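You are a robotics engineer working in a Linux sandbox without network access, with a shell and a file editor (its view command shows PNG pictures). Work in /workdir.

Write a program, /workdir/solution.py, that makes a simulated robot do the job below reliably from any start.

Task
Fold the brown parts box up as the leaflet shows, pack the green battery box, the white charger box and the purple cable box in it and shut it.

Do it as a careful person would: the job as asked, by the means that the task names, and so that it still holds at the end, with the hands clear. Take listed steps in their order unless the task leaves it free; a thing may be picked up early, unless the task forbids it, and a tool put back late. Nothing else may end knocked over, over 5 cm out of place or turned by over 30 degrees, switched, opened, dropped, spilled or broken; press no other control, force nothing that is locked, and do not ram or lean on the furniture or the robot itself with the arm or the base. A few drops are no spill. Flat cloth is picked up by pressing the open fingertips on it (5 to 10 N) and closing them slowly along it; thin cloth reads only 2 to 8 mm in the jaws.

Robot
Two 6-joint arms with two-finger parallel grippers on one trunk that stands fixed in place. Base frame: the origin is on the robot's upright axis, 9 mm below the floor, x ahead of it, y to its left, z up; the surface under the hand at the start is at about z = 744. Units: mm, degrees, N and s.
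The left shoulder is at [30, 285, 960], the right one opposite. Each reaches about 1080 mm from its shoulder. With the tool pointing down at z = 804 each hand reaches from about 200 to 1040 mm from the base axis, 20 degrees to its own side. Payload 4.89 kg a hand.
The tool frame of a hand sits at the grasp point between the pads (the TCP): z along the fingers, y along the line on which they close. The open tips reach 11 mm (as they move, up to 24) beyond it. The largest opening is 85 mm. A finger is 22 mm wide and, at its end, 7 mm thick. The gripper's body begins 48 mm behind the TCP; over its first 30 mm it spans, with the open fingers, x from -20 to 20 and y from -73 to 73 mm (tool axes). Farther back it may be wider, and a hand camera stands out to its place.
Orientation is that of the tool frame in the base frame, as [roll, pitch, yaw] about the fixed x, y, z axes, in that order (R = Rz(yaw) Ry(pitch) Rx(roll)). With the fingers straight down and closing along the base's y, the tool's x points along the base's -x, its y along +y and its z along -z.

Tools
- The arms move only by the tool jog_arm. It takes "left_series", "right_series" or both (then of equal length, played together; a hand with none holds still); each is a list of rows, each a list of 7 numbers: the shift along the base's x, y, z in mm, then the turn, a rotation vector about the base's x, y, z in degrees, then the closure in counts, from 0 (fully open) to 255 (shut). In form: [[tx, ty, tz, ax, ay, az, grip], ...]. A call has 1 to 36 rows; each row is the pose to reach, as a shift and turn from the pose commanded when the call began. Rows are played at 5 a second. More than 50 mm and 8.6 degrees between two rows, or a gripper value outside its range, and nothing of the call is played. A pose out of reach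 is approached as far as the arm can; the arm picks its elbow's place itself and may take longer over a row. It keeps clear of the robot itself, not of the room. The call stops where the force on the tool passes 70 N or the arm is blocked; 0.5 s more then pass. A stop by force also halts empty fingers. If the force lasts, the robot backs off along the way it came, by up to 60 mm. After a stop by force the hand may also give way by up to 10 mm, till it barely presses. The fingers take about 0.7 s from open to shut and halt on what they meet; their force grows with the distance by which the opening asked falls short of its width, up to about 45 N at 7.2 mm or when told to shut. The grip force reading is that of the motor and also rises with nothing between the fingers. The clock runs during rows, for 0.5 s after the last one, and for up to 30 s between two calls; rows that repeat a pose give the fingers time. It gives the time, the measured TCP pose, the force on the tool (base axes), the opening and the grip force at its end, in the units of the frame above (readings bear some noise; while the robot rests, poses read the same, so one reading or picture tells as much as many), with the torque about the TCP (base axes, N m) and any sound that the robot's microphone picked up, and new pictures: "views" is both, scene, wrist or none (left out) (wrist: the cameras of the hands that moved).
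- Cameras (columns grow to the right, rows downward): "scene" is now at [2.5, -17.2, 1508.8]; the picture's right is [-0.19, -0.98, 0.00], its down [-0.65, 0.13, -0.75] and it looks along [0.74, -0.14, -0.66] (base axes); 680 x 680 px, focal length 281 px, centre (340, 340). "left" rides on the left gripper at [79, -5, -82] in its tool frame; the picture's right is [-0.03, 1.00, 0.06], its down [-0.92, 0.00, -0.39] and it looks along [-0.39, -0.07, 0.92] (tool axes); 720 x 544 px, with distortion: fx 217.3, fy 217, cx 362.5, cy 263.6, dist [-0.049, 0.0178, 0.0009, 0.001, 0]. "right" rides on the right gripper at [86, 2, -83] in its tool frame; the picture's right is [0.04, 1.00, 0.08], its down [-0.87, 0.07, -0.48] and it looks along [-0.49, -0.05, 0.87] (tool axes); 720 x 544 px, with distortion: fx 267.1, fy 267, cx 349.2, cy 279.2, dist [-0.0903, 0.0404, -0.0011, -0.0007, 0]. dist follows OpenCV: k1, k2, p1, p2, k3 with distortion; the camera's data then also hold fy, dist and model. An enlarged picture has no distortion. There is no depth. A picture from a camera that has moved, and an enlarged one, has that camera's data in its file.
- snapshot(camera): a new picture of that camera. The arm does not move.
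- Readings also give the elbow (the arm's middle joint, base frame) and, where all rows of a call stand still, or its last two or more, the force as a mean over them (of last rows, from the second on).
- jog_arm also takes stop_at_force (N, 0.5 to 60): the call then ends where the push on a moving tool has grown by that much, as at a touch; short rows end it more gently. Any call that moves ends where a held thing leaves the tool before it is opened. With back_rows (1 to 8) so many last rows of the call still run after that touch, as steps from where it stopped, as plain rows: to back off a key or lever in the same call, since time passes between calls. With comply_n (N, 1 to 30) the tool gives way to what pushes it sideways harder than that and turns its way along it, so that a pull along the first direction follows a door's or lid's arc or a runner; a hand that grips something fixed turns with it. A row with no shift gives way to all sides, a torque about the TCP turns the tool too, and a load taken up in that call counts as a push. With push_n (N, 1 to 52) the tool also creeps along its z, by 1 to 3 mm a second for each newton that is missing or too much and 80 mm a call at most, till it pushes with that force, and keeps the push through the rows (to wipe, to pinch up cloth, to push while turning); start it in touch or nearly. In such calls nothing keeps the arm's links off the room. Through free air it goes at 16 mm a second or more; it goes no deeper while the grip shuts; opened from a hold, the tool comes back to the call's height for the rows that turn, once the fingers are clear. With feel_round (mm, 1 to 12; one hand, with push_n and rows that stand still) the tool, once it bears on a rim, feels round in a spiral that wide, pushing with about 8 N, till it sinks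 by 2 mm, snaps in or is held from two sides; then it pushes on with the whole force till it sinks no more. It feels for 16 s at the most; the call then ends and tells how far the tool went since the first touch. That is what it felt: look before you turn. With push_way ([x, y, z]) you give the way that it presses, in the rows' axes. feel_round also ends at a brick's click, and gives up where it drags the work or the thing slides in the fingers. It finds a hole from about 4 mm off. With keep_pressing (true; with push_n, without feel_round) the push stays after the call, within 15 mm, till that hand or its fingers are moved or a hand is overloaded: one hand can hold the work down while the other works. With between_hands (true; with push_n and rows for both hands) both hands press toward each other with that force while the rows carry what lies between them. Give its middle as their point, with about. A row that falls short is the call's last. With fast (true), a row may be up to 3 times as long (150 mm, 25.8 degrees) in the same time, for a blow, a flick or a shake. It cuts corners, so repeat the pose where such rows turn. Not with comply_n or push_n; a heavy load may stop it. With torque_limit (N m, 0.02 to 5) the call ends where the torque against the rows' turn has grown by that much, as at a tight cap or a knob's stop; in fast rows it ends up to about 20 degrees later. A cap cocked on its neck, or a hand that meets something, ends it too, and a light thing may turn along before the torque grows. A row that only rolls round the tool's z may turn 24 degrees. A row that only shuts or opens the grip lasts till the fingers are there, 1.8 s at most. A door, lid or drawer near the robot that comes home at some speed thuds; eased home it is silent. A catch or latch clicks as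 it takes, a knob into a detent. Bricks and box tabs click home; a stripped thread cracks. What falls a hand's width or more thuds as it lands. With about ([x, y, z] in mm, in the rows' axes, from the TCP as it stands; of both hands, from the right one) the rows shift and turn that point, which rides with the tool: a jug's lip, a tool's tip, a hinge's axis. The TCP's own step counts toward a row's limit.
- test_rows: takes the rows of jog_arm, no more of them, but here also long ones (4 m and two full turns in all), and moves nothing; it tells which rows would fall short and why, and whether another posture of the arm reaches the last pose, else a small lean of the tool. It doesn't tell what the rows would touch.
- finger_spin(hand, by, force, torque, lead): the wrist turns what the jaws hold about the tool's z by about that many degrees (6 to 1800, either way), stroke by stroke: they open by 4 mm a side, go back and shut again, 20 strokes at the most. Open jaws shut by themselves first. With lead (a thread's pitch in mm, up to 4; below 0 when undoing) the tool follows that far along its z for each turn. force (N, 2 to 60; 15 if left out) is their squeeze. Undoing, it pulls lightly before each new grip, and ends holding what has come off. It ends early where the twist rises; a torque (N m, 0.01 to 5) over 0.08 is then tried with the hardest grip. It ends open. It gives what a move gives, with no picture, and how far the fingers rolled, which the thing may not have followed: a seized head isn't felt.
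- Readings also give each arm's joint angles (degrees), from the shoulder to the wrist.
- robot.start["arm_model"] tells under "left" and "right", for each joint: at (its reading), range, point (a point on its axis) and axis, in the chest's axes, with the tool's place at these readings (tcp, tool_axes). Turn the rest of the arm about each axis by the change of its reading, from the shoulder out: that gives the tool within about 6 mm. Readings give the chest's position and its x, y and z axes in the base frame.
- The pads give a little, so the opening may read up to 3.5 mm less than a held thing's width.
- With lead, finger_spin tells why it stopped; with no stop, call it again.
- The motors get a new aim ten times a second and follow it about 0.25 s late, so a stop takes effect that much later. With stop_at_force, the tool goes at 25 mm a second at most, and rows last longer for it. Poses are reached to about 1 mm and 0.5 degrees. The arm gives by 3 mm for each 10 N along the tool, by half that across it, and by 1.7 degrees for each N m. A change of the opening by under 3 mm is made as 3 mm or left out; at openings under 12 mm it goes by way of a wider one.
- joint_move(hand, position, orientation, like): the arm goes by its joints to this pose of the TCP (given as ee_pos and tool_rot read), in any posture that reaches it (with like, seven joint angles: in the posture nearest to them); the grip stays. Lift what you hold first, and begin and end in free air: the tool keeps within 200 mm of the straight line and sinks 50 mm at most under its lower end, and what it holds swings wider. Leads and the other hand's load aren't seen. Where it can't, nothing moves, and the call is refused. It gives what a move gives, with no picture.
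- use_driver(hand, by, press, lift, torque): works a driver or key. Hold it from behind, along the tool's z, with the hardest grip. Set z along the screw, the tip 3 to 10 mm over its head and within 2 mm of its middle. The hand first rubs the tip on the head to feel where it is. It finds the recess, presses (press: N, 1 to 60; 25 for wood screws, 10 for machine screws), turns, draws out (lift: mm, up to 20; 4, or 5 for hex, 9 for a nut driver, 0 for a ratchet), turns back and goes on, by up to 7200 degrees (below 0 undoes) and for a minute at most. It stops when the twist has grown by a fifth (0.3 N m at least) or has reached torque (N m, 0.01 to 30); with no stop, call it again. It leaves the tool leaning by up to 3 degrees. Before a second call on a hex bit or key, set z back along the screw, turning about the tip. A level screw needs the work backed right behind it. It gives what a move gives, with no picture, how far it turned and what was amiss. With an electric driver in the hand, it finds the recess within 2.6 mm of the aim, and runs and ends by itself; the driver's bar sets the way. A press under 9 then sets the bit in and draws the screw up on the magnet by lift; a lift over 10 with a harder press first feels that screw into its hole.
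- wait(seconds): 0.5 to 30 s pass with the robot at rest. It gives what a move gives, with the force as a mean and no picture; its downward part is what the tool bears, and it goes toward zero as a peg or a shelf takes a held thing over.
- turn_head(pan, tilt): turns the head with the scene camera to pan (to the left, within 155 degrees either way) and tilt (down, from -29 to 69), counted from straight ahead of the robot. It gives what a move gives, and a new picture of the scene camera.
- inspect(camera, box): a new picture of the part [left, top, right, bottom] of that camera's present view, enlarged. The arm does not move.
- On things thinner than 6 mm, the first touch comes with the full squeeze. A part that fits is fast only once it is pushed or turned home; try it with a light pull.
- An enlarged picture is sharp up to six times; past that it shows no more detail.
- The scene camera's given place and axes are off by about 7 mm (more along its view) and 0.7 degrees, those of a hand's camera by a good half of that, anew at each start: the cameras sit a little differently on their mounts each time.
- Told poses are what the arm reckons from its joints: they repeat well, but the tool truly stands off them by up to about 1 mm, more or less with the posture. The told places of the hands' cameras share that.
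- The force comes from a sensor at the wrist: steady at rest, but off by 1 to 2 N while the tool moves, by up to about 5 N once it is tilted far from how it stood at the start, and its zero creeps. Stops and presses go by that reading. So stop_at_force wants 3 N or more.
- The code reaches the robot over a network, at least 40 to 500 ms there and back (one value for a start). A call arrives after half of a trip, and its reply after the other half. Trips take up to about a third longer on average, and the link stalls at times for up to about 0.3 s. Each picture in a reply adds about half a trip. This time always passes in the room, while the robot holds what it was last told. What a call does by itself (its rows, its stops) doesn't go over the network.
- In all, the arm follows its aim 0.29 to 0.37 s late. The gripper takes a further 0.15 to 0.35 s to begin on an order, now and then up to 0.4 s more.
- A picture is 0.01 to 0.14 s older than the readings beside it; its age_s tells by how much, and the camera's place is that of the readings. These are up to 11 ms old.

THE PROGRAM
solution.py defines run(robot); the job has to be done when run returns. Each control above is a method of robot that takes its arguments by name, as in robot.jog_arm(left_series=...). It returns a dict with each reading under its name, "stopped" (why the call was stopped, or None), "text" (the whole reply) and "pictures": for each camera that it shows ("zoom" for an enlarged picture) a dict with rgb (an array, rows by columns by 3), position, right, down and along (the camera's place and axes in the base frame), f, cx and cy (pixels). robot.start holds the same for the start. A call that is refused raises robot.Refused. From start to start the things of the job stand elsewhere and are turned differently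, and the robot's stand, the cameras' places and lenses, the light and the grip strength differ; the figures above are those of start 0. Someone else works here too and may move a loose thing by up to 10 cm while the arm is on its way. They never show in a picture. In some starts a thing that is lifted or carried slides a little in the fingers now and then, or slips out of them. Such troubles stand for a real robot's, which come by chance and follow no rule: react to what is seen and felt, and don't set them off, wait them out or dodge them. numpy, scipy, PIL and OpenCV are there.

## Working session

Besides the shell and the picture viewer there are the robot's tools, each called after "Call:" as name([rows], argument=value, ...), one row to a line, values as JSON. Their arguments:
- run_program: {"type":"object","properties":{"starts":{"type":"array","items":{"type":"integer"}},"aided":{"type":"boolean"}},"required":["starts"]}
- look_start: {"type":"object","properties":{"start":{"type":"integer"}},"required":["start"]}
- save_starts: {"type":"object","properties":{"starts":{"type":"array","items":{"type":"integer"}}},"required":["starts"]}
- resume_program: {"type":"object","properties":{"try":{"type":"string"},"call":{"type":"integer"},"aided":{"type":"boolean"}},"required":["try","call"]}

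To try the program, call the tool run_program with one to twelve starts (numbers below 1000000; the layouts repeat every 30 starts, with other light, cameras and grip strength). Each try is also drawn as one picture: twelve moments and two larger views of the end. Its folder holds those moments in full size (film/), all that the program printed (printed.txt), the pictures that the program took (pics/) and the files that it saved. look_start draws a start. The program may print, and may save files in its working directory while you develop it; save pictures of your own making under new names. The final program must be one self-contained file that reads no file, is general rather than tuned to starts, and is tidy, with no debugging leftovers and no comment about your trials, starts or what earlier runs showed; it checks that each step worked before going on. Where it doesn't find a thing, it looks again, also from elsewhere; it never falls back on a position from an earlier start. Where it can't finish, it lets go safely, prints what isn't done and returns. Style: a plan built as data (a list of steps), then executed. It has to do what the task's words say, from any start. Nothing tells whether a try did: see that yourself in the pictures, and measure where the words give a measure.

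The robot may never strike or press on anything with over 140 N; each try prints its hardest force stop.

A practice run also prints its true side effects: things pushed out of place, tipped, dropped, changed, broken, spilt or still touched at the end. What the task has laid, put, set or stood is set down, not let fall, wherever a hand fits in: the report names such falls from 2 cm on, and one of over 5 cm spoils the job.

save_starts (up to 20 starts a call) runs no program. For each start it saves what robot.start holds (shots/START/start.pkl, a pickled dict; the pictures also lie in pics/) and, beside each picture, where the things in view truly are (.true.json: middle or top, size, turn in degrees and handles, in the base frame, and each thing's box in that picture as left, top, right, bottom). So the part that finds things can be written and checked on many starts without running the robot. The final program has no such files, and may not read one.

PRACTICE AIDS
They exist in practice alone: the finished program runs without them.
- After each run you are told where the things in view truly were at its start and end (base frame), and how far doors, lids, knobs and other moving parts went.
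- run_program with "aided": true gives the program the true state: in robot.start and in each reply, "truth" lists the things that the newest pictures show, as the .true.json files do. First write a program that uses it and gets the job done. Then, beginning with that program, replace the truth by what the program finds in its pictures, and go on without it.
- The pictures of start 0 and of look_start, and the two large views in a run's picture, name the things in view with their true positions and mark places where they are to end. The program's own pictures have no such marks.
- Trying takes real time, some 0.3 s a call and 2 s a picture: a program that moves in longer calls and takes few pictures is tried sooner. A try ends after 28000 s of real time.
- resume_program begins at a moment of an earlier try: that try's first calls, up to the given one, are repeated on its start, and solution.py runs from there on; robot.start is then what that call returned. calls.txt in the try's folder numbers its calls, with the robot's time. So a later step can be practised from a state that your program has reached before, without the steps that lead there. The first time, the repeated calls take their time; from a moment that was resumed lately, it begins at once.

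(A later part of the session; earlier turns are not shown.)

```bash
cd /workdir; ls dev dev/src
```

```text
Run033: 10/11 shut OK; 92 (layout 2) FAILED: forearm leant 70-74 N (repeatedly) in the slide descent.
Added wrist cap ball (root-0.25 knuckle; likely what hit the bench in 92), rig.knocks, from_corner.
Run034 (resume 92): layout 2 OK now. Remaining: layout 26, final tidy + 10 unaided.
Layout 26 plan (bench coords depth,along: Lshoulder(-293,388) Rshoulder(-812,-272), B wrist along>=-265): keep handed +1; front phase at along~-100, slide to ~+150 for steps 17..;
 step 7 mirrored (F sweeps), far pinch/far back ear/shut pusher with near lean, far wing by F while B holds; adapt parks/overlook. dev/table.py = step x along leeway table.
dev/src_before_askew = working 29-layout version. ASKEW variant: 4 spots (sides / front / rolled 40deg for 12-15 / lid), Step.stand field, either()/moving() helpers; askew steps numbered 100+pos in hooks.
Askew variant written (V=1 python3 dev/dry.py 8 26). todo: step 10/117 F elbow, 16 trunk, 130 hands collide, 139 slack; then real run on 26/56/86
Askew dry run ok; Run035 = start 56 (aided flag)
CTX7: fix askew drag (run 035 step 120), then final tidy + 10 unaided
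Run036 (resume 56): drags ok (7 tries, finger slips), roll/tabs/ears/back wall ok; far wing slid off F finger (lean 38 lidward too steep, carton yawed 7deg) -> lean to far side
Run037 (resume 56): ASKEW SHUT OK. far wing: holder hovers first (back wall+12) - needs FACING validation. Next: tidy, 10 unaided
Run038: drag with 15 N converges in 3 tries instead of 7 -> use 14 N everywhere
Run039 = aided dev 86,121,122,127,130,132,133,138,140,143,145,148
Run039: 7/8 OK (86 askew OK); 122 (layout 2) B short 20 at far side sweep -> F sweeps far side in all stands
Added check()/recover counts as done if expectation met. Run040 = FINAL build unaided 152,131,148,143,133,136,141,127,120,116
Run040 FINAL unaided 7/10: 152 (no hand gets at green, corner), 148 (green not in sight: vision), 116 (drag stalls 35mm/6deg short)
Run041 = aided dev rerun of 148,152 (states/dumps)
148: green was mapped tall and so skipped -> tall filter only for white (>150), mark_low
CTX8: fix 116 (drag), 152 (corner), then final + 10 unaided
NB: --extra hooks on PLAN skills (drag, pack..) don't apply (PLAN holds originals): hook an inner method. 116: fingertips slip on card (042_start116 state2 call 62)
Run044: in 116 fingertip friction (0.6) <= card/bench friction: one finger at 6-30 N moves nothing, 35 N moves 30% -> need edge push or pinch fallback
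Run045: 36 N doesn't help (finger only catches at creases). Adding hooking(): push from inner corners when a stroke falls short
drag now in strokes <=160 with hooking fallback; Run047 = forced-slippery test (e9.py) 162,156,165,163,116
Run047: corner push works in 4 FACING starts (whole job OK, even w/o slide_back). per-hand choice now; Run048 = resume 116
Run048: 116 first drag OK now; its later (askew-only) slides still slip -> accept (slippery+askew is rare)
dev:
build.py
collect.py
dry.py
dryp.py
e1.py
e2.py
e3.py
e4.py
e5.py
e6.py
e7.py
e8.py
e9.py
geom.py
hmap.py
hooks.py
items.py
leaf.png
lib.py
log
logs
m0.png
m1.png
m2.png
mc.py
mont.py
old
outl.py
ov.py
rect.npy
src
src_before_askew
src_v040
src_v049
src_v051
src_v052
src_v056
sub.py
summ.py
table.py
top.py
v.png
window.py
x.py
x2.py
xlib.py

dev/src:
10_base.py
20_carton.py
30_cameras.py
32_fitting.py
34_room.py
36_goods.py
40_worker.py
42_packing.py
44_folding.py
50_plan.py
```

View /workdir/runs/057_start206/film.png

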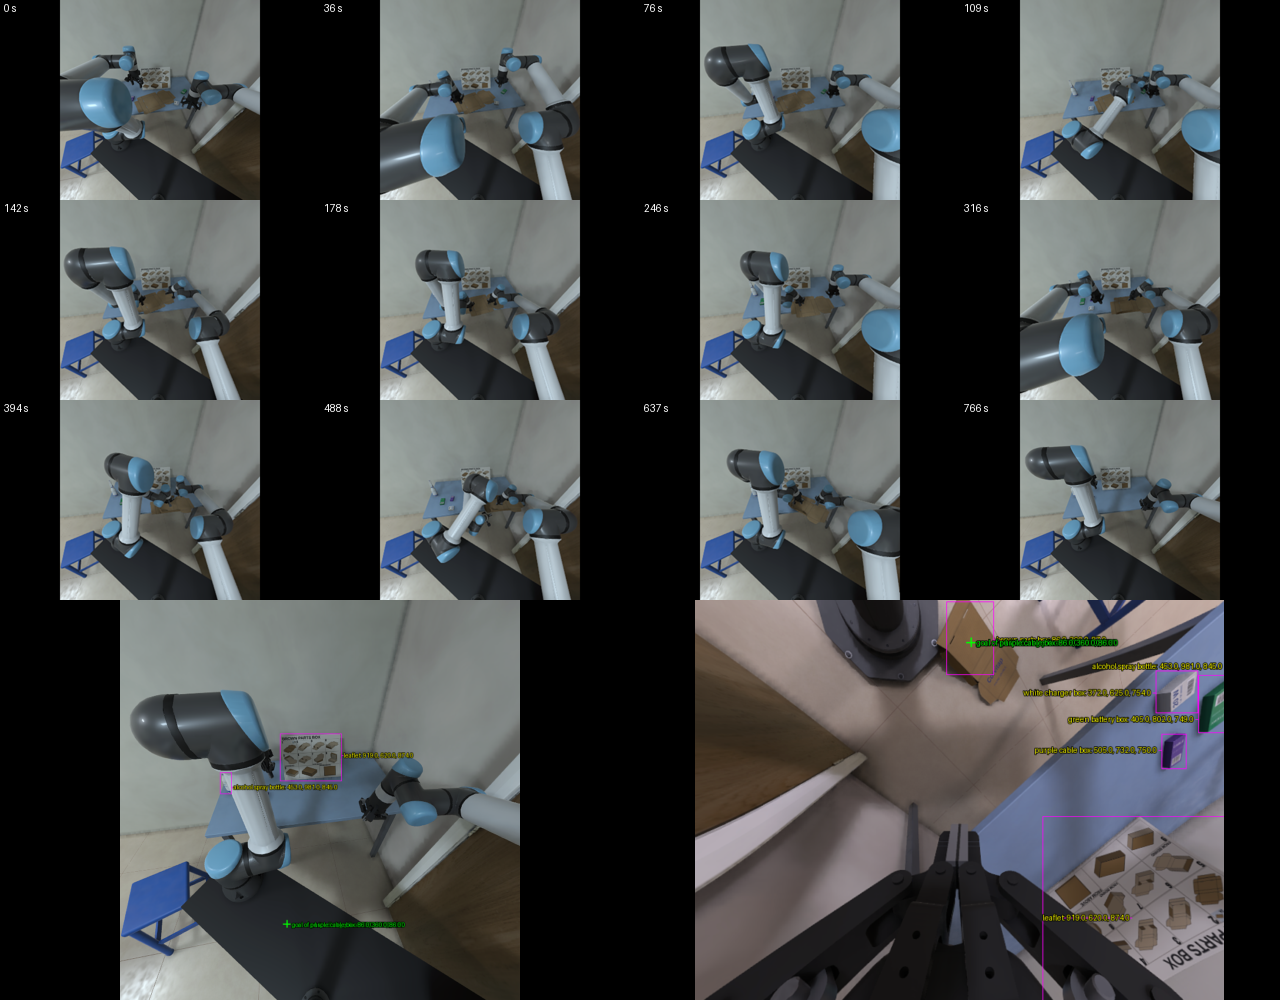

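```bash
cd /workdir && cat dev/src/50_plan.py; sed -n 150,330p runs/057_start206/calls.txt | cut -c1-160 | awk 'NR%1==0' | head -200
```

```text
# ---------------------------------------------------------------- the plan

Step = namedtuple("Step", "title skill options hold expect stand", defaults=({}, None, {}, None))

ON_FAR_SIDE = Hold(FRONT, -122, -20, (0, -30), 32)
FOR_NEAR_SIDE = Hold(FRONT, 0, -35, (10, -30), 22)
FOR_FAR_SIDE = Hold(BACK, 0, 42, (10, 30), 22)
FOR_FRONT = Hold(BACK, 0, 20, (10, 35, LIDWARD), 24)
ON_FRONT_WALL = Hold(BACK, -10, -102, (10, 38, LIDWARD), 26)
BY_FRONT_WALL = Hold(BACK, 0, 5, (10, 38, LIDWARD), 26)
FOR_BACK = Hold(FRONT, 0, 10, (10, -30, FRONTWARD), 22)
ON_LID = Hold(FRONT, 0, 195, (10, -30), 24)
ON_BLANK = {FRONT: (-110, -50), BACK: (200, 110)}
ON_FLOOR_AND_LID = {BACK: (200, 175), FRONT: (25,)}
SQUARE = (82, 100)
TRIES = 3


def either(step, held=None, **options):
    """A step for a robot that faces the bench, and its changed form for one that stands askew."""
    return (step._replace(stand=FACING),
            step._replace(stand=ASKEW, hold=held or step.hold, options={**step.options, **options}))


def moving_for(part, **place):
    """A robot that stands askew slides the carton to a new place for each part of the folding."""
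    return (Step(f"choose a place for the {part}", Folder.choose_spot, dict(part=part, **place), stand=ASKEW),
            Step("clear the way there", Folder.make_room, stand=ASKEW),
            Step("slide the carton there", Folder.drag, dict(places=ON_FLOOR_AND_LID), stand=ASKEW))


# Card springs back, so each crease is bent well past the angle that it is to keep.
PLAN = [
    Step("find the blank and the bench", Folder.survey),
    Step("see how the robot stands to the bench", Folder.choose_stand),
    Step("choose a place for the sides", Folder.choose_spot, dict(part="sides"), stand=ASKEW),
    Step("clear the way to the bench's edge", Folder.make_room),
    Step("slide the blank there", Folder.drag, dict(places=ON_BLANK)),
    Step("clear the room round it", Folder.make_room),
    Step("break the far side's crease", Folder.break_far_side, dict(to=43), ON_FAR_SIDE, {"far side": (3, 45)}),
    Step("fold the near side up", Folder.sweep,
         dict(role=BACK, name="near side", x=153.3, y=45, lean=(36, 15), first=-6, to=156),
         FOR_NEAR_SIDE, {"near side": (64, 105)}),
    Step("fold the far side up", Folder.sweep,
         dict(role=FRONT, name="far side", x=-153.3, y=-40, lean=(0, -24), first=11, to=156),
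         FOR_FAR_SIDE, {"far side": (64, 105)}),
    Step("turn the near front ear in", Folder.fold_ear, dict(role=FRONT, name="near front ear", lean=(0, -15), to=140),
         FOR_FRONT, {"near side": (58, 105), "near front ear": (66, 112)}),
    Step("turn the far front ear in", Folder.fold_ear, dict(role=FRONT, name="far front ear", lean=(10, -15), to=140),
         FOR_FRONT, {"far side": (58, 105), "far front ear": (66, 112)}),
    *moving_for("front wall"),
    Step("break the inner wall's creases", Folder.lift,
         dict(role=FRONT, name="wall top", away=(45, 0, 0),
              keys=[(25, 90, -174, 38, -14), (80, 70, -174, 45, -30), (122, 70, -174, 45, -30)]),
         ON_FRONT_WALL, {"wall top": (38, 90)}),
    *either(Step("fold the front wall up", Folder.lift,
                 dict(role=FRONT, name="front wall", away=(39, 0, 0),
                      keys=[(25, 94, -120, 38, -30), (80, 78, -120, 45, -30), (94, 78, -120, 45, -30)]),
                 BY_FRONT_WALL, {"front wall": (36, 80)}),
            held=BY_FRONT_WALL._replace(lean=(10, 22, LIDWARD))),
    *moving_for("tray", depth=80, spin=42),
    Step("roll the inner wall over the ears", Folder.roll_front_wall,
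         expect={"front wall": (76, 100), "near side": SQUARE, "far side": SQUARE}),
    Step("press its tabs home till they click", Folder.seat_tabs),
    Step("turn the near back ear in", Folder.fold_ear, dict(role=BACK, name="near back ear", lean=(-5, 15), to=170),
         FOR_BACK, {"near back ear": (83, 115)}),
    Step("turn the far back ear in", Folder.fold_ear, dict(role=BACK, name="far back ear", lean=(8, 20), to=170),
         FOR_BACK, {"far back ear": (83, 115)}),
    *moving_for("lid"),
    Step("fold the back wall up", Folder.lift_back_wall,
         dict(keys=[(25, 90, 112, 70, 0), (80, 88, 110, 74, 40), (92, 88, 110, 74, 40)]),
         FOR_BACK, {"back wall": (18, 60), "front wall": SQUARE}),
    *either(Step("fold the far wing", Folder.fold_far_wing,
                 dict(role=BACK, hold=ON_LID, keys=[(0, -131, 247, 0, 50), (90, -131, 240, 0, 45),
                                                    (160, -131, 230, 0, 35), (172, -131, 230, 0, 35)]),
                 expect={"far wing": (80, 115)}),
            role=FRONT, hold=Hold(BACK, 10, 240, (48, 20, (-1, -1, 0)), 24),
            keys=[(60, -131, 245, -13, 47), (90, -131, 240, -12, 42), (160, -131, 230, -12, 27),
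                  (172, -131, 230, -12, 27)]),
    Step("fold the flap", Folder.lift,
         dict(role=BACK, name="flap", away=(0, 15, 0),
              keys=[(0, 78, 312, 42, 4), (30, 76, 312, 40, 6), (65, 66, 314, 20, 18), (100, 45, 315, 10, 22)]),
         ON_LID, {"flap": (38, 80)}),
    Step("fold the near wing", Folder.lift,
         dict(role=BACK, name="near wing", away=(15, 0, 0),
              keys=[(0, 133, 225, 38, 25), (90, 131, 225, 36, 25), (160, 131, 215, 25, 25), (172, 131, 215, 25, 25)]),
         ON_LID, {"near wing": (80, 115)}),
    *either(Step("stand the carton on the bench", Folder.rock_back, dict(to=(-71, -30))), to=(-63, -40)),
    Step("pack the green battery box", Folder.pack, dict(name="green battery box")),
    Step("pack the white charger box", Folder.pack, dict(name="white charger box")),
    Step("pack the purple cable box", Folder.pack, dict(name="purple cable box")),
    Step("see that all three lie in the carton", Folder.check_contents),
    *either(Step("shut the lid with its wings and flap inside", Folder.shut,
                 expect={"lid": (86, 102), "front wall": SQUARE}),
            x=15, lean_near=34),
]


def check(folder, step):
    """Sees whether the panels stand as a step should leave them."""
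    folder.park(*(role for role in (FRONT, BACK) if not folder.held or role != folder.held.role))
    folder.look(*step.expect)
    for name, (least, most) in step.expect.items():
        if not least <= folder.carton.angles[name] <= most:
            raise Trouble(f"the {name} stands at {folder.carton.angles[name]:.0f} degrees")


def carry_out(folder, step):
    folder.hold(step.hold)
    step.skill(folder, **step.options)
    if step.expect:
        check(folder, step)


def recover(folder, step):
    """Lets go and looks at how things lie now."""
    folder.let_go()
    if folder.spot:
        check(folder, step)


def run(robot):
    def worked(action, step):
        try:
            action(folder, step)
        except (Trouble, robot.Refused, ValueError, IndexError) as trouble:  # the last two: a view with nothing to fit
            print(f"{step.title}: {trouble}")
            return False
        return True

    folder = Folder(robot)
    steps = (step for step in PLAN if step.stand in (None, folder.stand))
    for step in steps:
        for _ in range(TRIES):
            if worked(carry_out, step) or (worked(recover, step) and step.expect):
                break
        else:
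            print("Not done:", "; ".join(later.title for later in (step, *steps)))
            return
    print("The carton is folded, packed and shut.")
150 305.8 s inspect
151 306.6 s snapshot
152 307.3 s snapshot
153 309.9 s jog_arm
154 314.4 s jog_arm
155 314.9 s inspect
156 315.6 s snapshot
157 316.3 s snapshot
158 318.7 s jog_arm
159 320.6 s jog_arm
160 321.9 s jog_arm
161 324.9 s jog_arm
162 331.7 s jog_arm
163 334.0 s jog_arm
164 337.6 s jog_arm
165 338.1 s inspect
166 338.8 s snapshot
167 339.5 s snapshot
168 344.1 s jog_arm
169 351.1 s jog_arm
170 354.2 s jog_arm
171 358.0 s jog_arm
172 358.5 s inspect
173 359.2 s snapshot
174 359.9 s snapshot
175 363.1 s jog_arm
176 367.8 s jog_arm
177 370.6 s jog_arm
178 372.5 s jog_arm
179 372.9 s snapshot
180 373.7 s snapshot
181 374.4 s inspect
182 375.1 s inspect
183 380.0 s jog_arm
184 380.5 s snapshot
185 381.2 s snapshot
186 381.9 s inspect
187 382.6 s inspect
188 386.3 s jog_arm
189 388.8 s jog_arm
190 391.6 s jog_arm
191 394.1 s jog_arm
192 394.6 s inspect
193 395.3 s snapshot
194 396.0 s snapshot
195 398.4 s jog_arm
196 400.1 s jog_arm
197 401.3 s jog_arm
198 403.2 s jog_arm
199 404.9 s jog_arm
200 406.2 s jog_arm
201 411.5 s jog_arm
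202 412.0 s inspect
203 412.7 s snapshot
204 413.4 s snapshot
205 415.6 s jog_arm
206 417.4 s jog_arm
207 417.8 s inspect
208 418.5 s snapshot
209 419.3 s snapshot
210 421.7 s jog_arm
211 423.4 s jog_arm
212 424.9 s jog_arm
213 426.2 s jog_arm
214 428.1 s jog_arm
215 429.8 s jog_arm
216 431.1 s jog_arm
217 433.5 s jog_arm
218 434.0 s inspect
219 434.7 s snapshot
220 435.4 s snapshot
221 439.0 s jog_arm
222 443.5 s jog_arm
223 444.0 s inspect
224 444.7 s snapshot
225 445.4 s snapshot
226 447.8 s jog_arm
227 449.6 s jog_arm
228 450.9 s jog_arm
229 455.3 s jog_arm
230 457.0 s jog_arm
231 463.9 s jog_arm
232 467.2 s jog_arm
233 470.4 s jog_arm
234 470.9 s inspect
235 471.6 s snapshot
236 472.4 s snapshot
237 475.0 s jog_arm
238 477.3 s jog_arm
239 477.8 s inspect
240 478.5 s snapshot
241 479.2 s snapshot
242 481.6 s jog_arm
243 483.5 s jog_arm
244 484.8 s jog_arm
245 488.3 s jog_arm
246 490.0 s jog_arm
247 495.7 s jog_arm
248 498.8 s jog_arm
249 502.2 s jog_arm
250 502.7 s inspect
251 503.4 s snapshot
252 504.2 s snapshot
253 506.8 s jog_arm
254 511.5 s jog_arm
255 516.0 s jog_arm
256 519.3 s jog_arm
257 519.8 s snapshot
258 520.5 s snapshot
259 521.2 s inspect
260 521.9 s inspect
261 526.1 s jog_arm
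262 526.6 s snapshot
263 527.3 s snapshot
264 528.0 s inspect
265 528.8 s inspect
266 532.6 s jog_arm
267 535.3 s jog_arm
268 539.0 s jog_arm
269 543.7 s jog_arm
270 544.1 s inspect
271 544.9 s snapshot
272 545.6 s snapshot
273 548.4 s jog_arm
274 550.0 s jog_arm
275 551.3 s jog_arm
276 552.6 s jog_arm
277 554.9 s jog_arm
278 556.6 s jog_arm
279 557.9 s jog_arm
280 564.0 s jog_arm
281 564.5 s inspect
282 565.2 s snapshot
283 565.9 s snapshot
284 568.9 s jog_arm
285 571.0 s jog_arm
286 571.4 s inspect
287 572.1 s snapshot
288 572.9 s snapshot
289 575.6 s jog_arm
290 577.3 s jog_arm
291 578.6 s jog_arm
292 580.9 s jog_arm
293 582.6 s jog_arm
294 583.9 s jog_arm
295 590.0 s jog_arm
296 590.4 s inspect
297 591.2 s snapshot
298 591.9 s snapshot
299 595.0 s jog_arm
300 597.1 s jog_arm
301 597.5 s inspect
302 598.3 s snapshot
303 599.0 s snapshot
304 601.7 s jog_arm
305 603.4 s jog_arm
306 604.7 s jog_arm
307 606.0 s jog_arm
308 608.3 s jog_arm
309 610.0 s jog_arm
310 611.2 s jog_arm
311 615.0 s jog_arm
312 615.4 s inspect
313 616.2 s snapshot
314 616.9 s snapshot
315 619.5 s jog_arm
316 621.6 s jog_arm
317 622.1 s inspect
318 622.8 s snapshot
319 623.5 s snapshot
320 626.3 s jog_arm
321 628.0 s jog_arm
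322 629.2 s jog_arm
323 631.5 s jog_arm
324 633.2 s jog_arm
325 634.5 s jog_arm
326 637.0 s jog_arm
327 637.5 s inspect
328 638.2 s snapshot
329 638.9 s snapshot
330 643.7 s jog_arm
```

```bash
cd /workdir && ls runs/057_start206/pics | grep zoom.png | awk -F_ '$1>285' | tr '\n' ' '; sed -n 330,345p runs/057_start206/calls.txt; cat dev/mont.py; grep -n "def " dev/src/40_worker.py dev/src/44_folding.py dev/src/42_packing.py
```

```text
288_zoom.png 298_zoom.png 299_zoom.png 303_zoom.png 304_zoom.png 310_zoom.png 321_zoom.png 326_zoom.png 337_zoom.png 342_zoom.png 354_zoom.png 359_zoom.png 370_zoom.png 374_zoom.png 398_zoom.png 406_zoom.png 410_zoom.png 417_zoom.png 422_zoom.png 429_zoom.png 330 643.7 s jog_arm
331 644.1 s inspect
332 644.9 s snapshot
333 645.6 s snapshot
334 648.6 s jog_arm
335 650.9 s jog_arm
336 654.8 s jog_arm
337 660.9 s jog_arm
338 662.9 s jog_arm
339 664.8 s jog_arm
340 667.5 s jog_arm
341 669.8 s jog_arm
342 672.5 s jog_arm
343 674.2 s jog_arm
344 675.9 s jog_arm
345 677.4 s jog_arm
import sys,glob
from PIL import Image,ImageDraw
# usage: mont.py run pattern-or-indices size cols
run=sys.argv[1]
d=sorted(glob.glob('/workdir/runs/*'))[-1] if run=='-' else glob.glob(f'/workdir/runs/{run}*')[0]
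fs=sorted(glob.glob(d+'/'+sys.argv[2]))
if len(sys.argv)>3 and sys.argv[3]!='-': fs=[fs[int(i)] for i in sys.argv[3].split(',')]
w=int(sys.argv[4]) if len(sys.argv)>4 else 400
c=int(sys.argv[5]) if len(sys.argv)>5 else min(len(fs),1200//w)
ims=[]
for f in fs:
    im=Image.open(f).convert('RGB'); im=im.resize((w,int(im.height*w/im.width)),Image.LANCZOS)
    im=im.point(lambda v:int(255*(v/255)**0.75)); ImageDraw.Draw(im).text((3,3),f.split('/')[-1][:-4],fill=(255,255,0)); ims.append(im)
h=max(i.height for i in ims)
W=Image.new('RGB',(w*c,h*((len(ims)+c-1)//c)))
for i,im in enumerate(ims): W.paste(im,((i%c)*w,(i//c)*h))
W.save('/workdir/dev/v.png'); print(d,len(fs),W.size)
dev/src/40_worker.py:13:    def __init__(self, robot):
dev/src/40_worker.py:19:    def hand(self, role):
dev/src/40_worker.py:22:    def margin(self, hand, poses):
dev/src/40_worker.py:27:    def travel(self, hand, goal):
dev/src/40_worker.py:34:    def rise(self, hand, by):
dev/src/40_worker.py:39:    def grip(self, hand, opening):
dev/src/40_worker.py:42:    def park(self, *roles):
dev/src/40_worker.py:52:    def overlook(self, middle, facing):
dev/src/40_worker.py:65:    def survey(self):
dev/src/40_worker.py:89:    def map_room(self, views, blank, felt):
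dev/src/40_worker.py:101:    def feel_bench(self):
dev/src/40_worker.py:121:    def see_item(self, name, views, near=None):
dev/src/40_worker.py:129:    def look(self, *loose):
dev/src/44_folding.py:33:def stages_between(first, last, step):
dev/src/44_folding.py:39:def pressing(carton, x, y, lean):
dev/src/44_folding.py:45:def pushing(carton, name, x, y, axes, bite):
dev/src/44_folding.py:55:def bearing_on(carton, name, x, y, axes):
dev/src/44_folding.py:63:def keyed(keys, value):
dev/src/44_folding.py:69:def fold_path(carton, name, keys):
dev/src/44_folding.py:82:    def best_spot(self, parts, depth=FOLDING_DEPTH, spin=0):
dev/src/44_folding.py:86:        def leeways(spot):
dev/src/44_folding.py:91:        def cost(spot):
dev/src/44_folding.py:100:    def choose_stand(self):
dev/src/44_folding.py:105:    def choose_spot(self, part, **place):
dev/src/44_folding.py:111:    def work_area(self, spot):
dev/src/44_folding.py:116:    def make_room(self):
dev/src/44_folding.py:129:    def room_along(self, role, path):
dev/src/44_folding.py:133:    def riding(self, role, ys, stages):
dev/src/44_folding.py:135:        def leeway(path):
dev/src/44_folding.py:142:    def hooking(self, role, stages):
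dev/src/44_folding.py:144:        def path(x, y, lean):
dev/src/44_folding.py:151:    def stroke(self, role, ys, stages):
dev/src/44_folding.py:159:    def drag(self, places):
dev/src/44_folding.py:183:    def lower(self, hand, pose):
dev/src/44_folding.py:190:    def press(self, hand, pose, force):
dev/src/44_folding.py:194:    def bear_down(self, hand, pose, force):
dev/src/44_folding.py:205:    def gently(self, hand, poses, step, limit=25):
dev/src/44_folding.py:209:    def close_in(self, role, x, y, lean):
dev/src/44_folding.py:215:    def hold(self, hold):
dev/src/44_folding.py:227:    def break_far_side(self, to):
dev/src/44_folding.py:238:    def sweep(self, role, name, x, y, lean, first, to):
dev/src/44_folding.py:250:    def bend(self, hand, name, path, away):
dev/src/44_folding.py:258:    def fold_ear(self, role, name, lean, to):
dev/src/44_folding.py:270:    def slide_back(self, x, y):
dev/src/44_folding.py:282:    def lift(self, role, name, keys, away):
dev/src/44_folding.py:291:    def lift_back_wall(self, keys):
dev/src/44_folding.py:297:    def pinch_side(self, name):
dev/src/44_folding.py:304:    def unpinch(self, hand, opening=46):
dev/src/44_folding.py:308:    def roll_front_wall(self):
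dev/src/44_folding.py:310:        def jaws(angle, lean, depth, opening=39):
dev/src/44_folding.py:333:    def seat_tabs(self):
dev/src/44_folding.py:350:    def fold_far_wing(self, role, keys, hold):
dev/src/44_folding.py:352:        def poses():
dev/src/44_folding.py:372:    def rock_back(self, to):
dev/src/44_folding.py:391:    def shut(self, x=0, lean_near=0):
dev/src/44_folding.py:393:        def behind_lid(swing):
dev/src/44_folding.py:399:        def round_corner(swing, flap, opening=48, lever=24):
dev/src/44_folding.py:432:    def let_go(self):
dev/src/44_folding.py:444:    def withdraw(self, hand):
dev/src/42_packing.py:11:def width_in(grasp, item):
dev/src/42_packing.py:15:def grasp_pose(grasp, item, spare):
dev/src/42_packing.py:23:def touch_pose(item, along, lean, roll):
dev/src/42_packing.py:30:def kept_level(pose, start):
dev/src/42_packing.py:35:def short_of(pose):
dev/src/42_packing.py:47:    def obstacles(self, name):
dev/src/42_packing.py:52:    def arm_room(self, hand, poses):
dev/src/42_packing.py:58:    def room_for(self, name, hand, pose, hover=HOVER):
dev/src/42_packing.py:71:    def grasps(self, name, item, tilts=ALL_TILTS):
dev/src/42_packing.py:77:        def cost(room, grasp):
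dev/src/42_packing.py:83:    def search(self, *names):
dev/src/42_packing.py:97:    def approach(self, name, choose):
dev/src/42_packing.py:119:    def pick(self, name, grasp):
dev/src/42_packing.py:137:    def low_route(self, name, arm, start, goal, through):
dev/src/42_packing.py:155:    def carry_route(self, name, grasp, goal):
dev/src/42_packing.py:163:    def set_down(self, name, grasp, goal):
dev/src/42_packing.py:176:    def put_back(self):
dev/src/42_packing.py:180:    def put(self, hand, depth):
dev/src/42_packing.py:187:    def transfer(self, name, goals, tilts):
dev/src/42_packing.py:189:        def choose(item):
dev/src/42_packing.py:212:    def slides(self, name):
dev/src/42_packing.py:217:        def leeway(shift):
dev/src/42_packing.py:238:    def best_slide(self, name):
dev/src/42_packing.py:247:    def slide(self, name):
dev/src/42_packing.py:258:    def free_places(self, name, keep_clear):
dev/src/42_packing.py:268:        def cost(at):
dev/src/42_packing.py:274:    def set_aside(self, name, keep_clear):
dev/src/42_packing.py:283:    def lying_in(self, cells):
dev/src/42_packing.py:286:    def fetch(self, name):
dev/src/42_packing.py:298:    def overhang(self, name):
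dev/src/42_packing.py:302:    def make_way(self, point):
dev/src/42_packing.py:310:    def lay_in(self, name):
dev/src/42_packing.py:320:    def pack(self, name):
dev/src/42_packing.py:337:    def check_contents(self):
```

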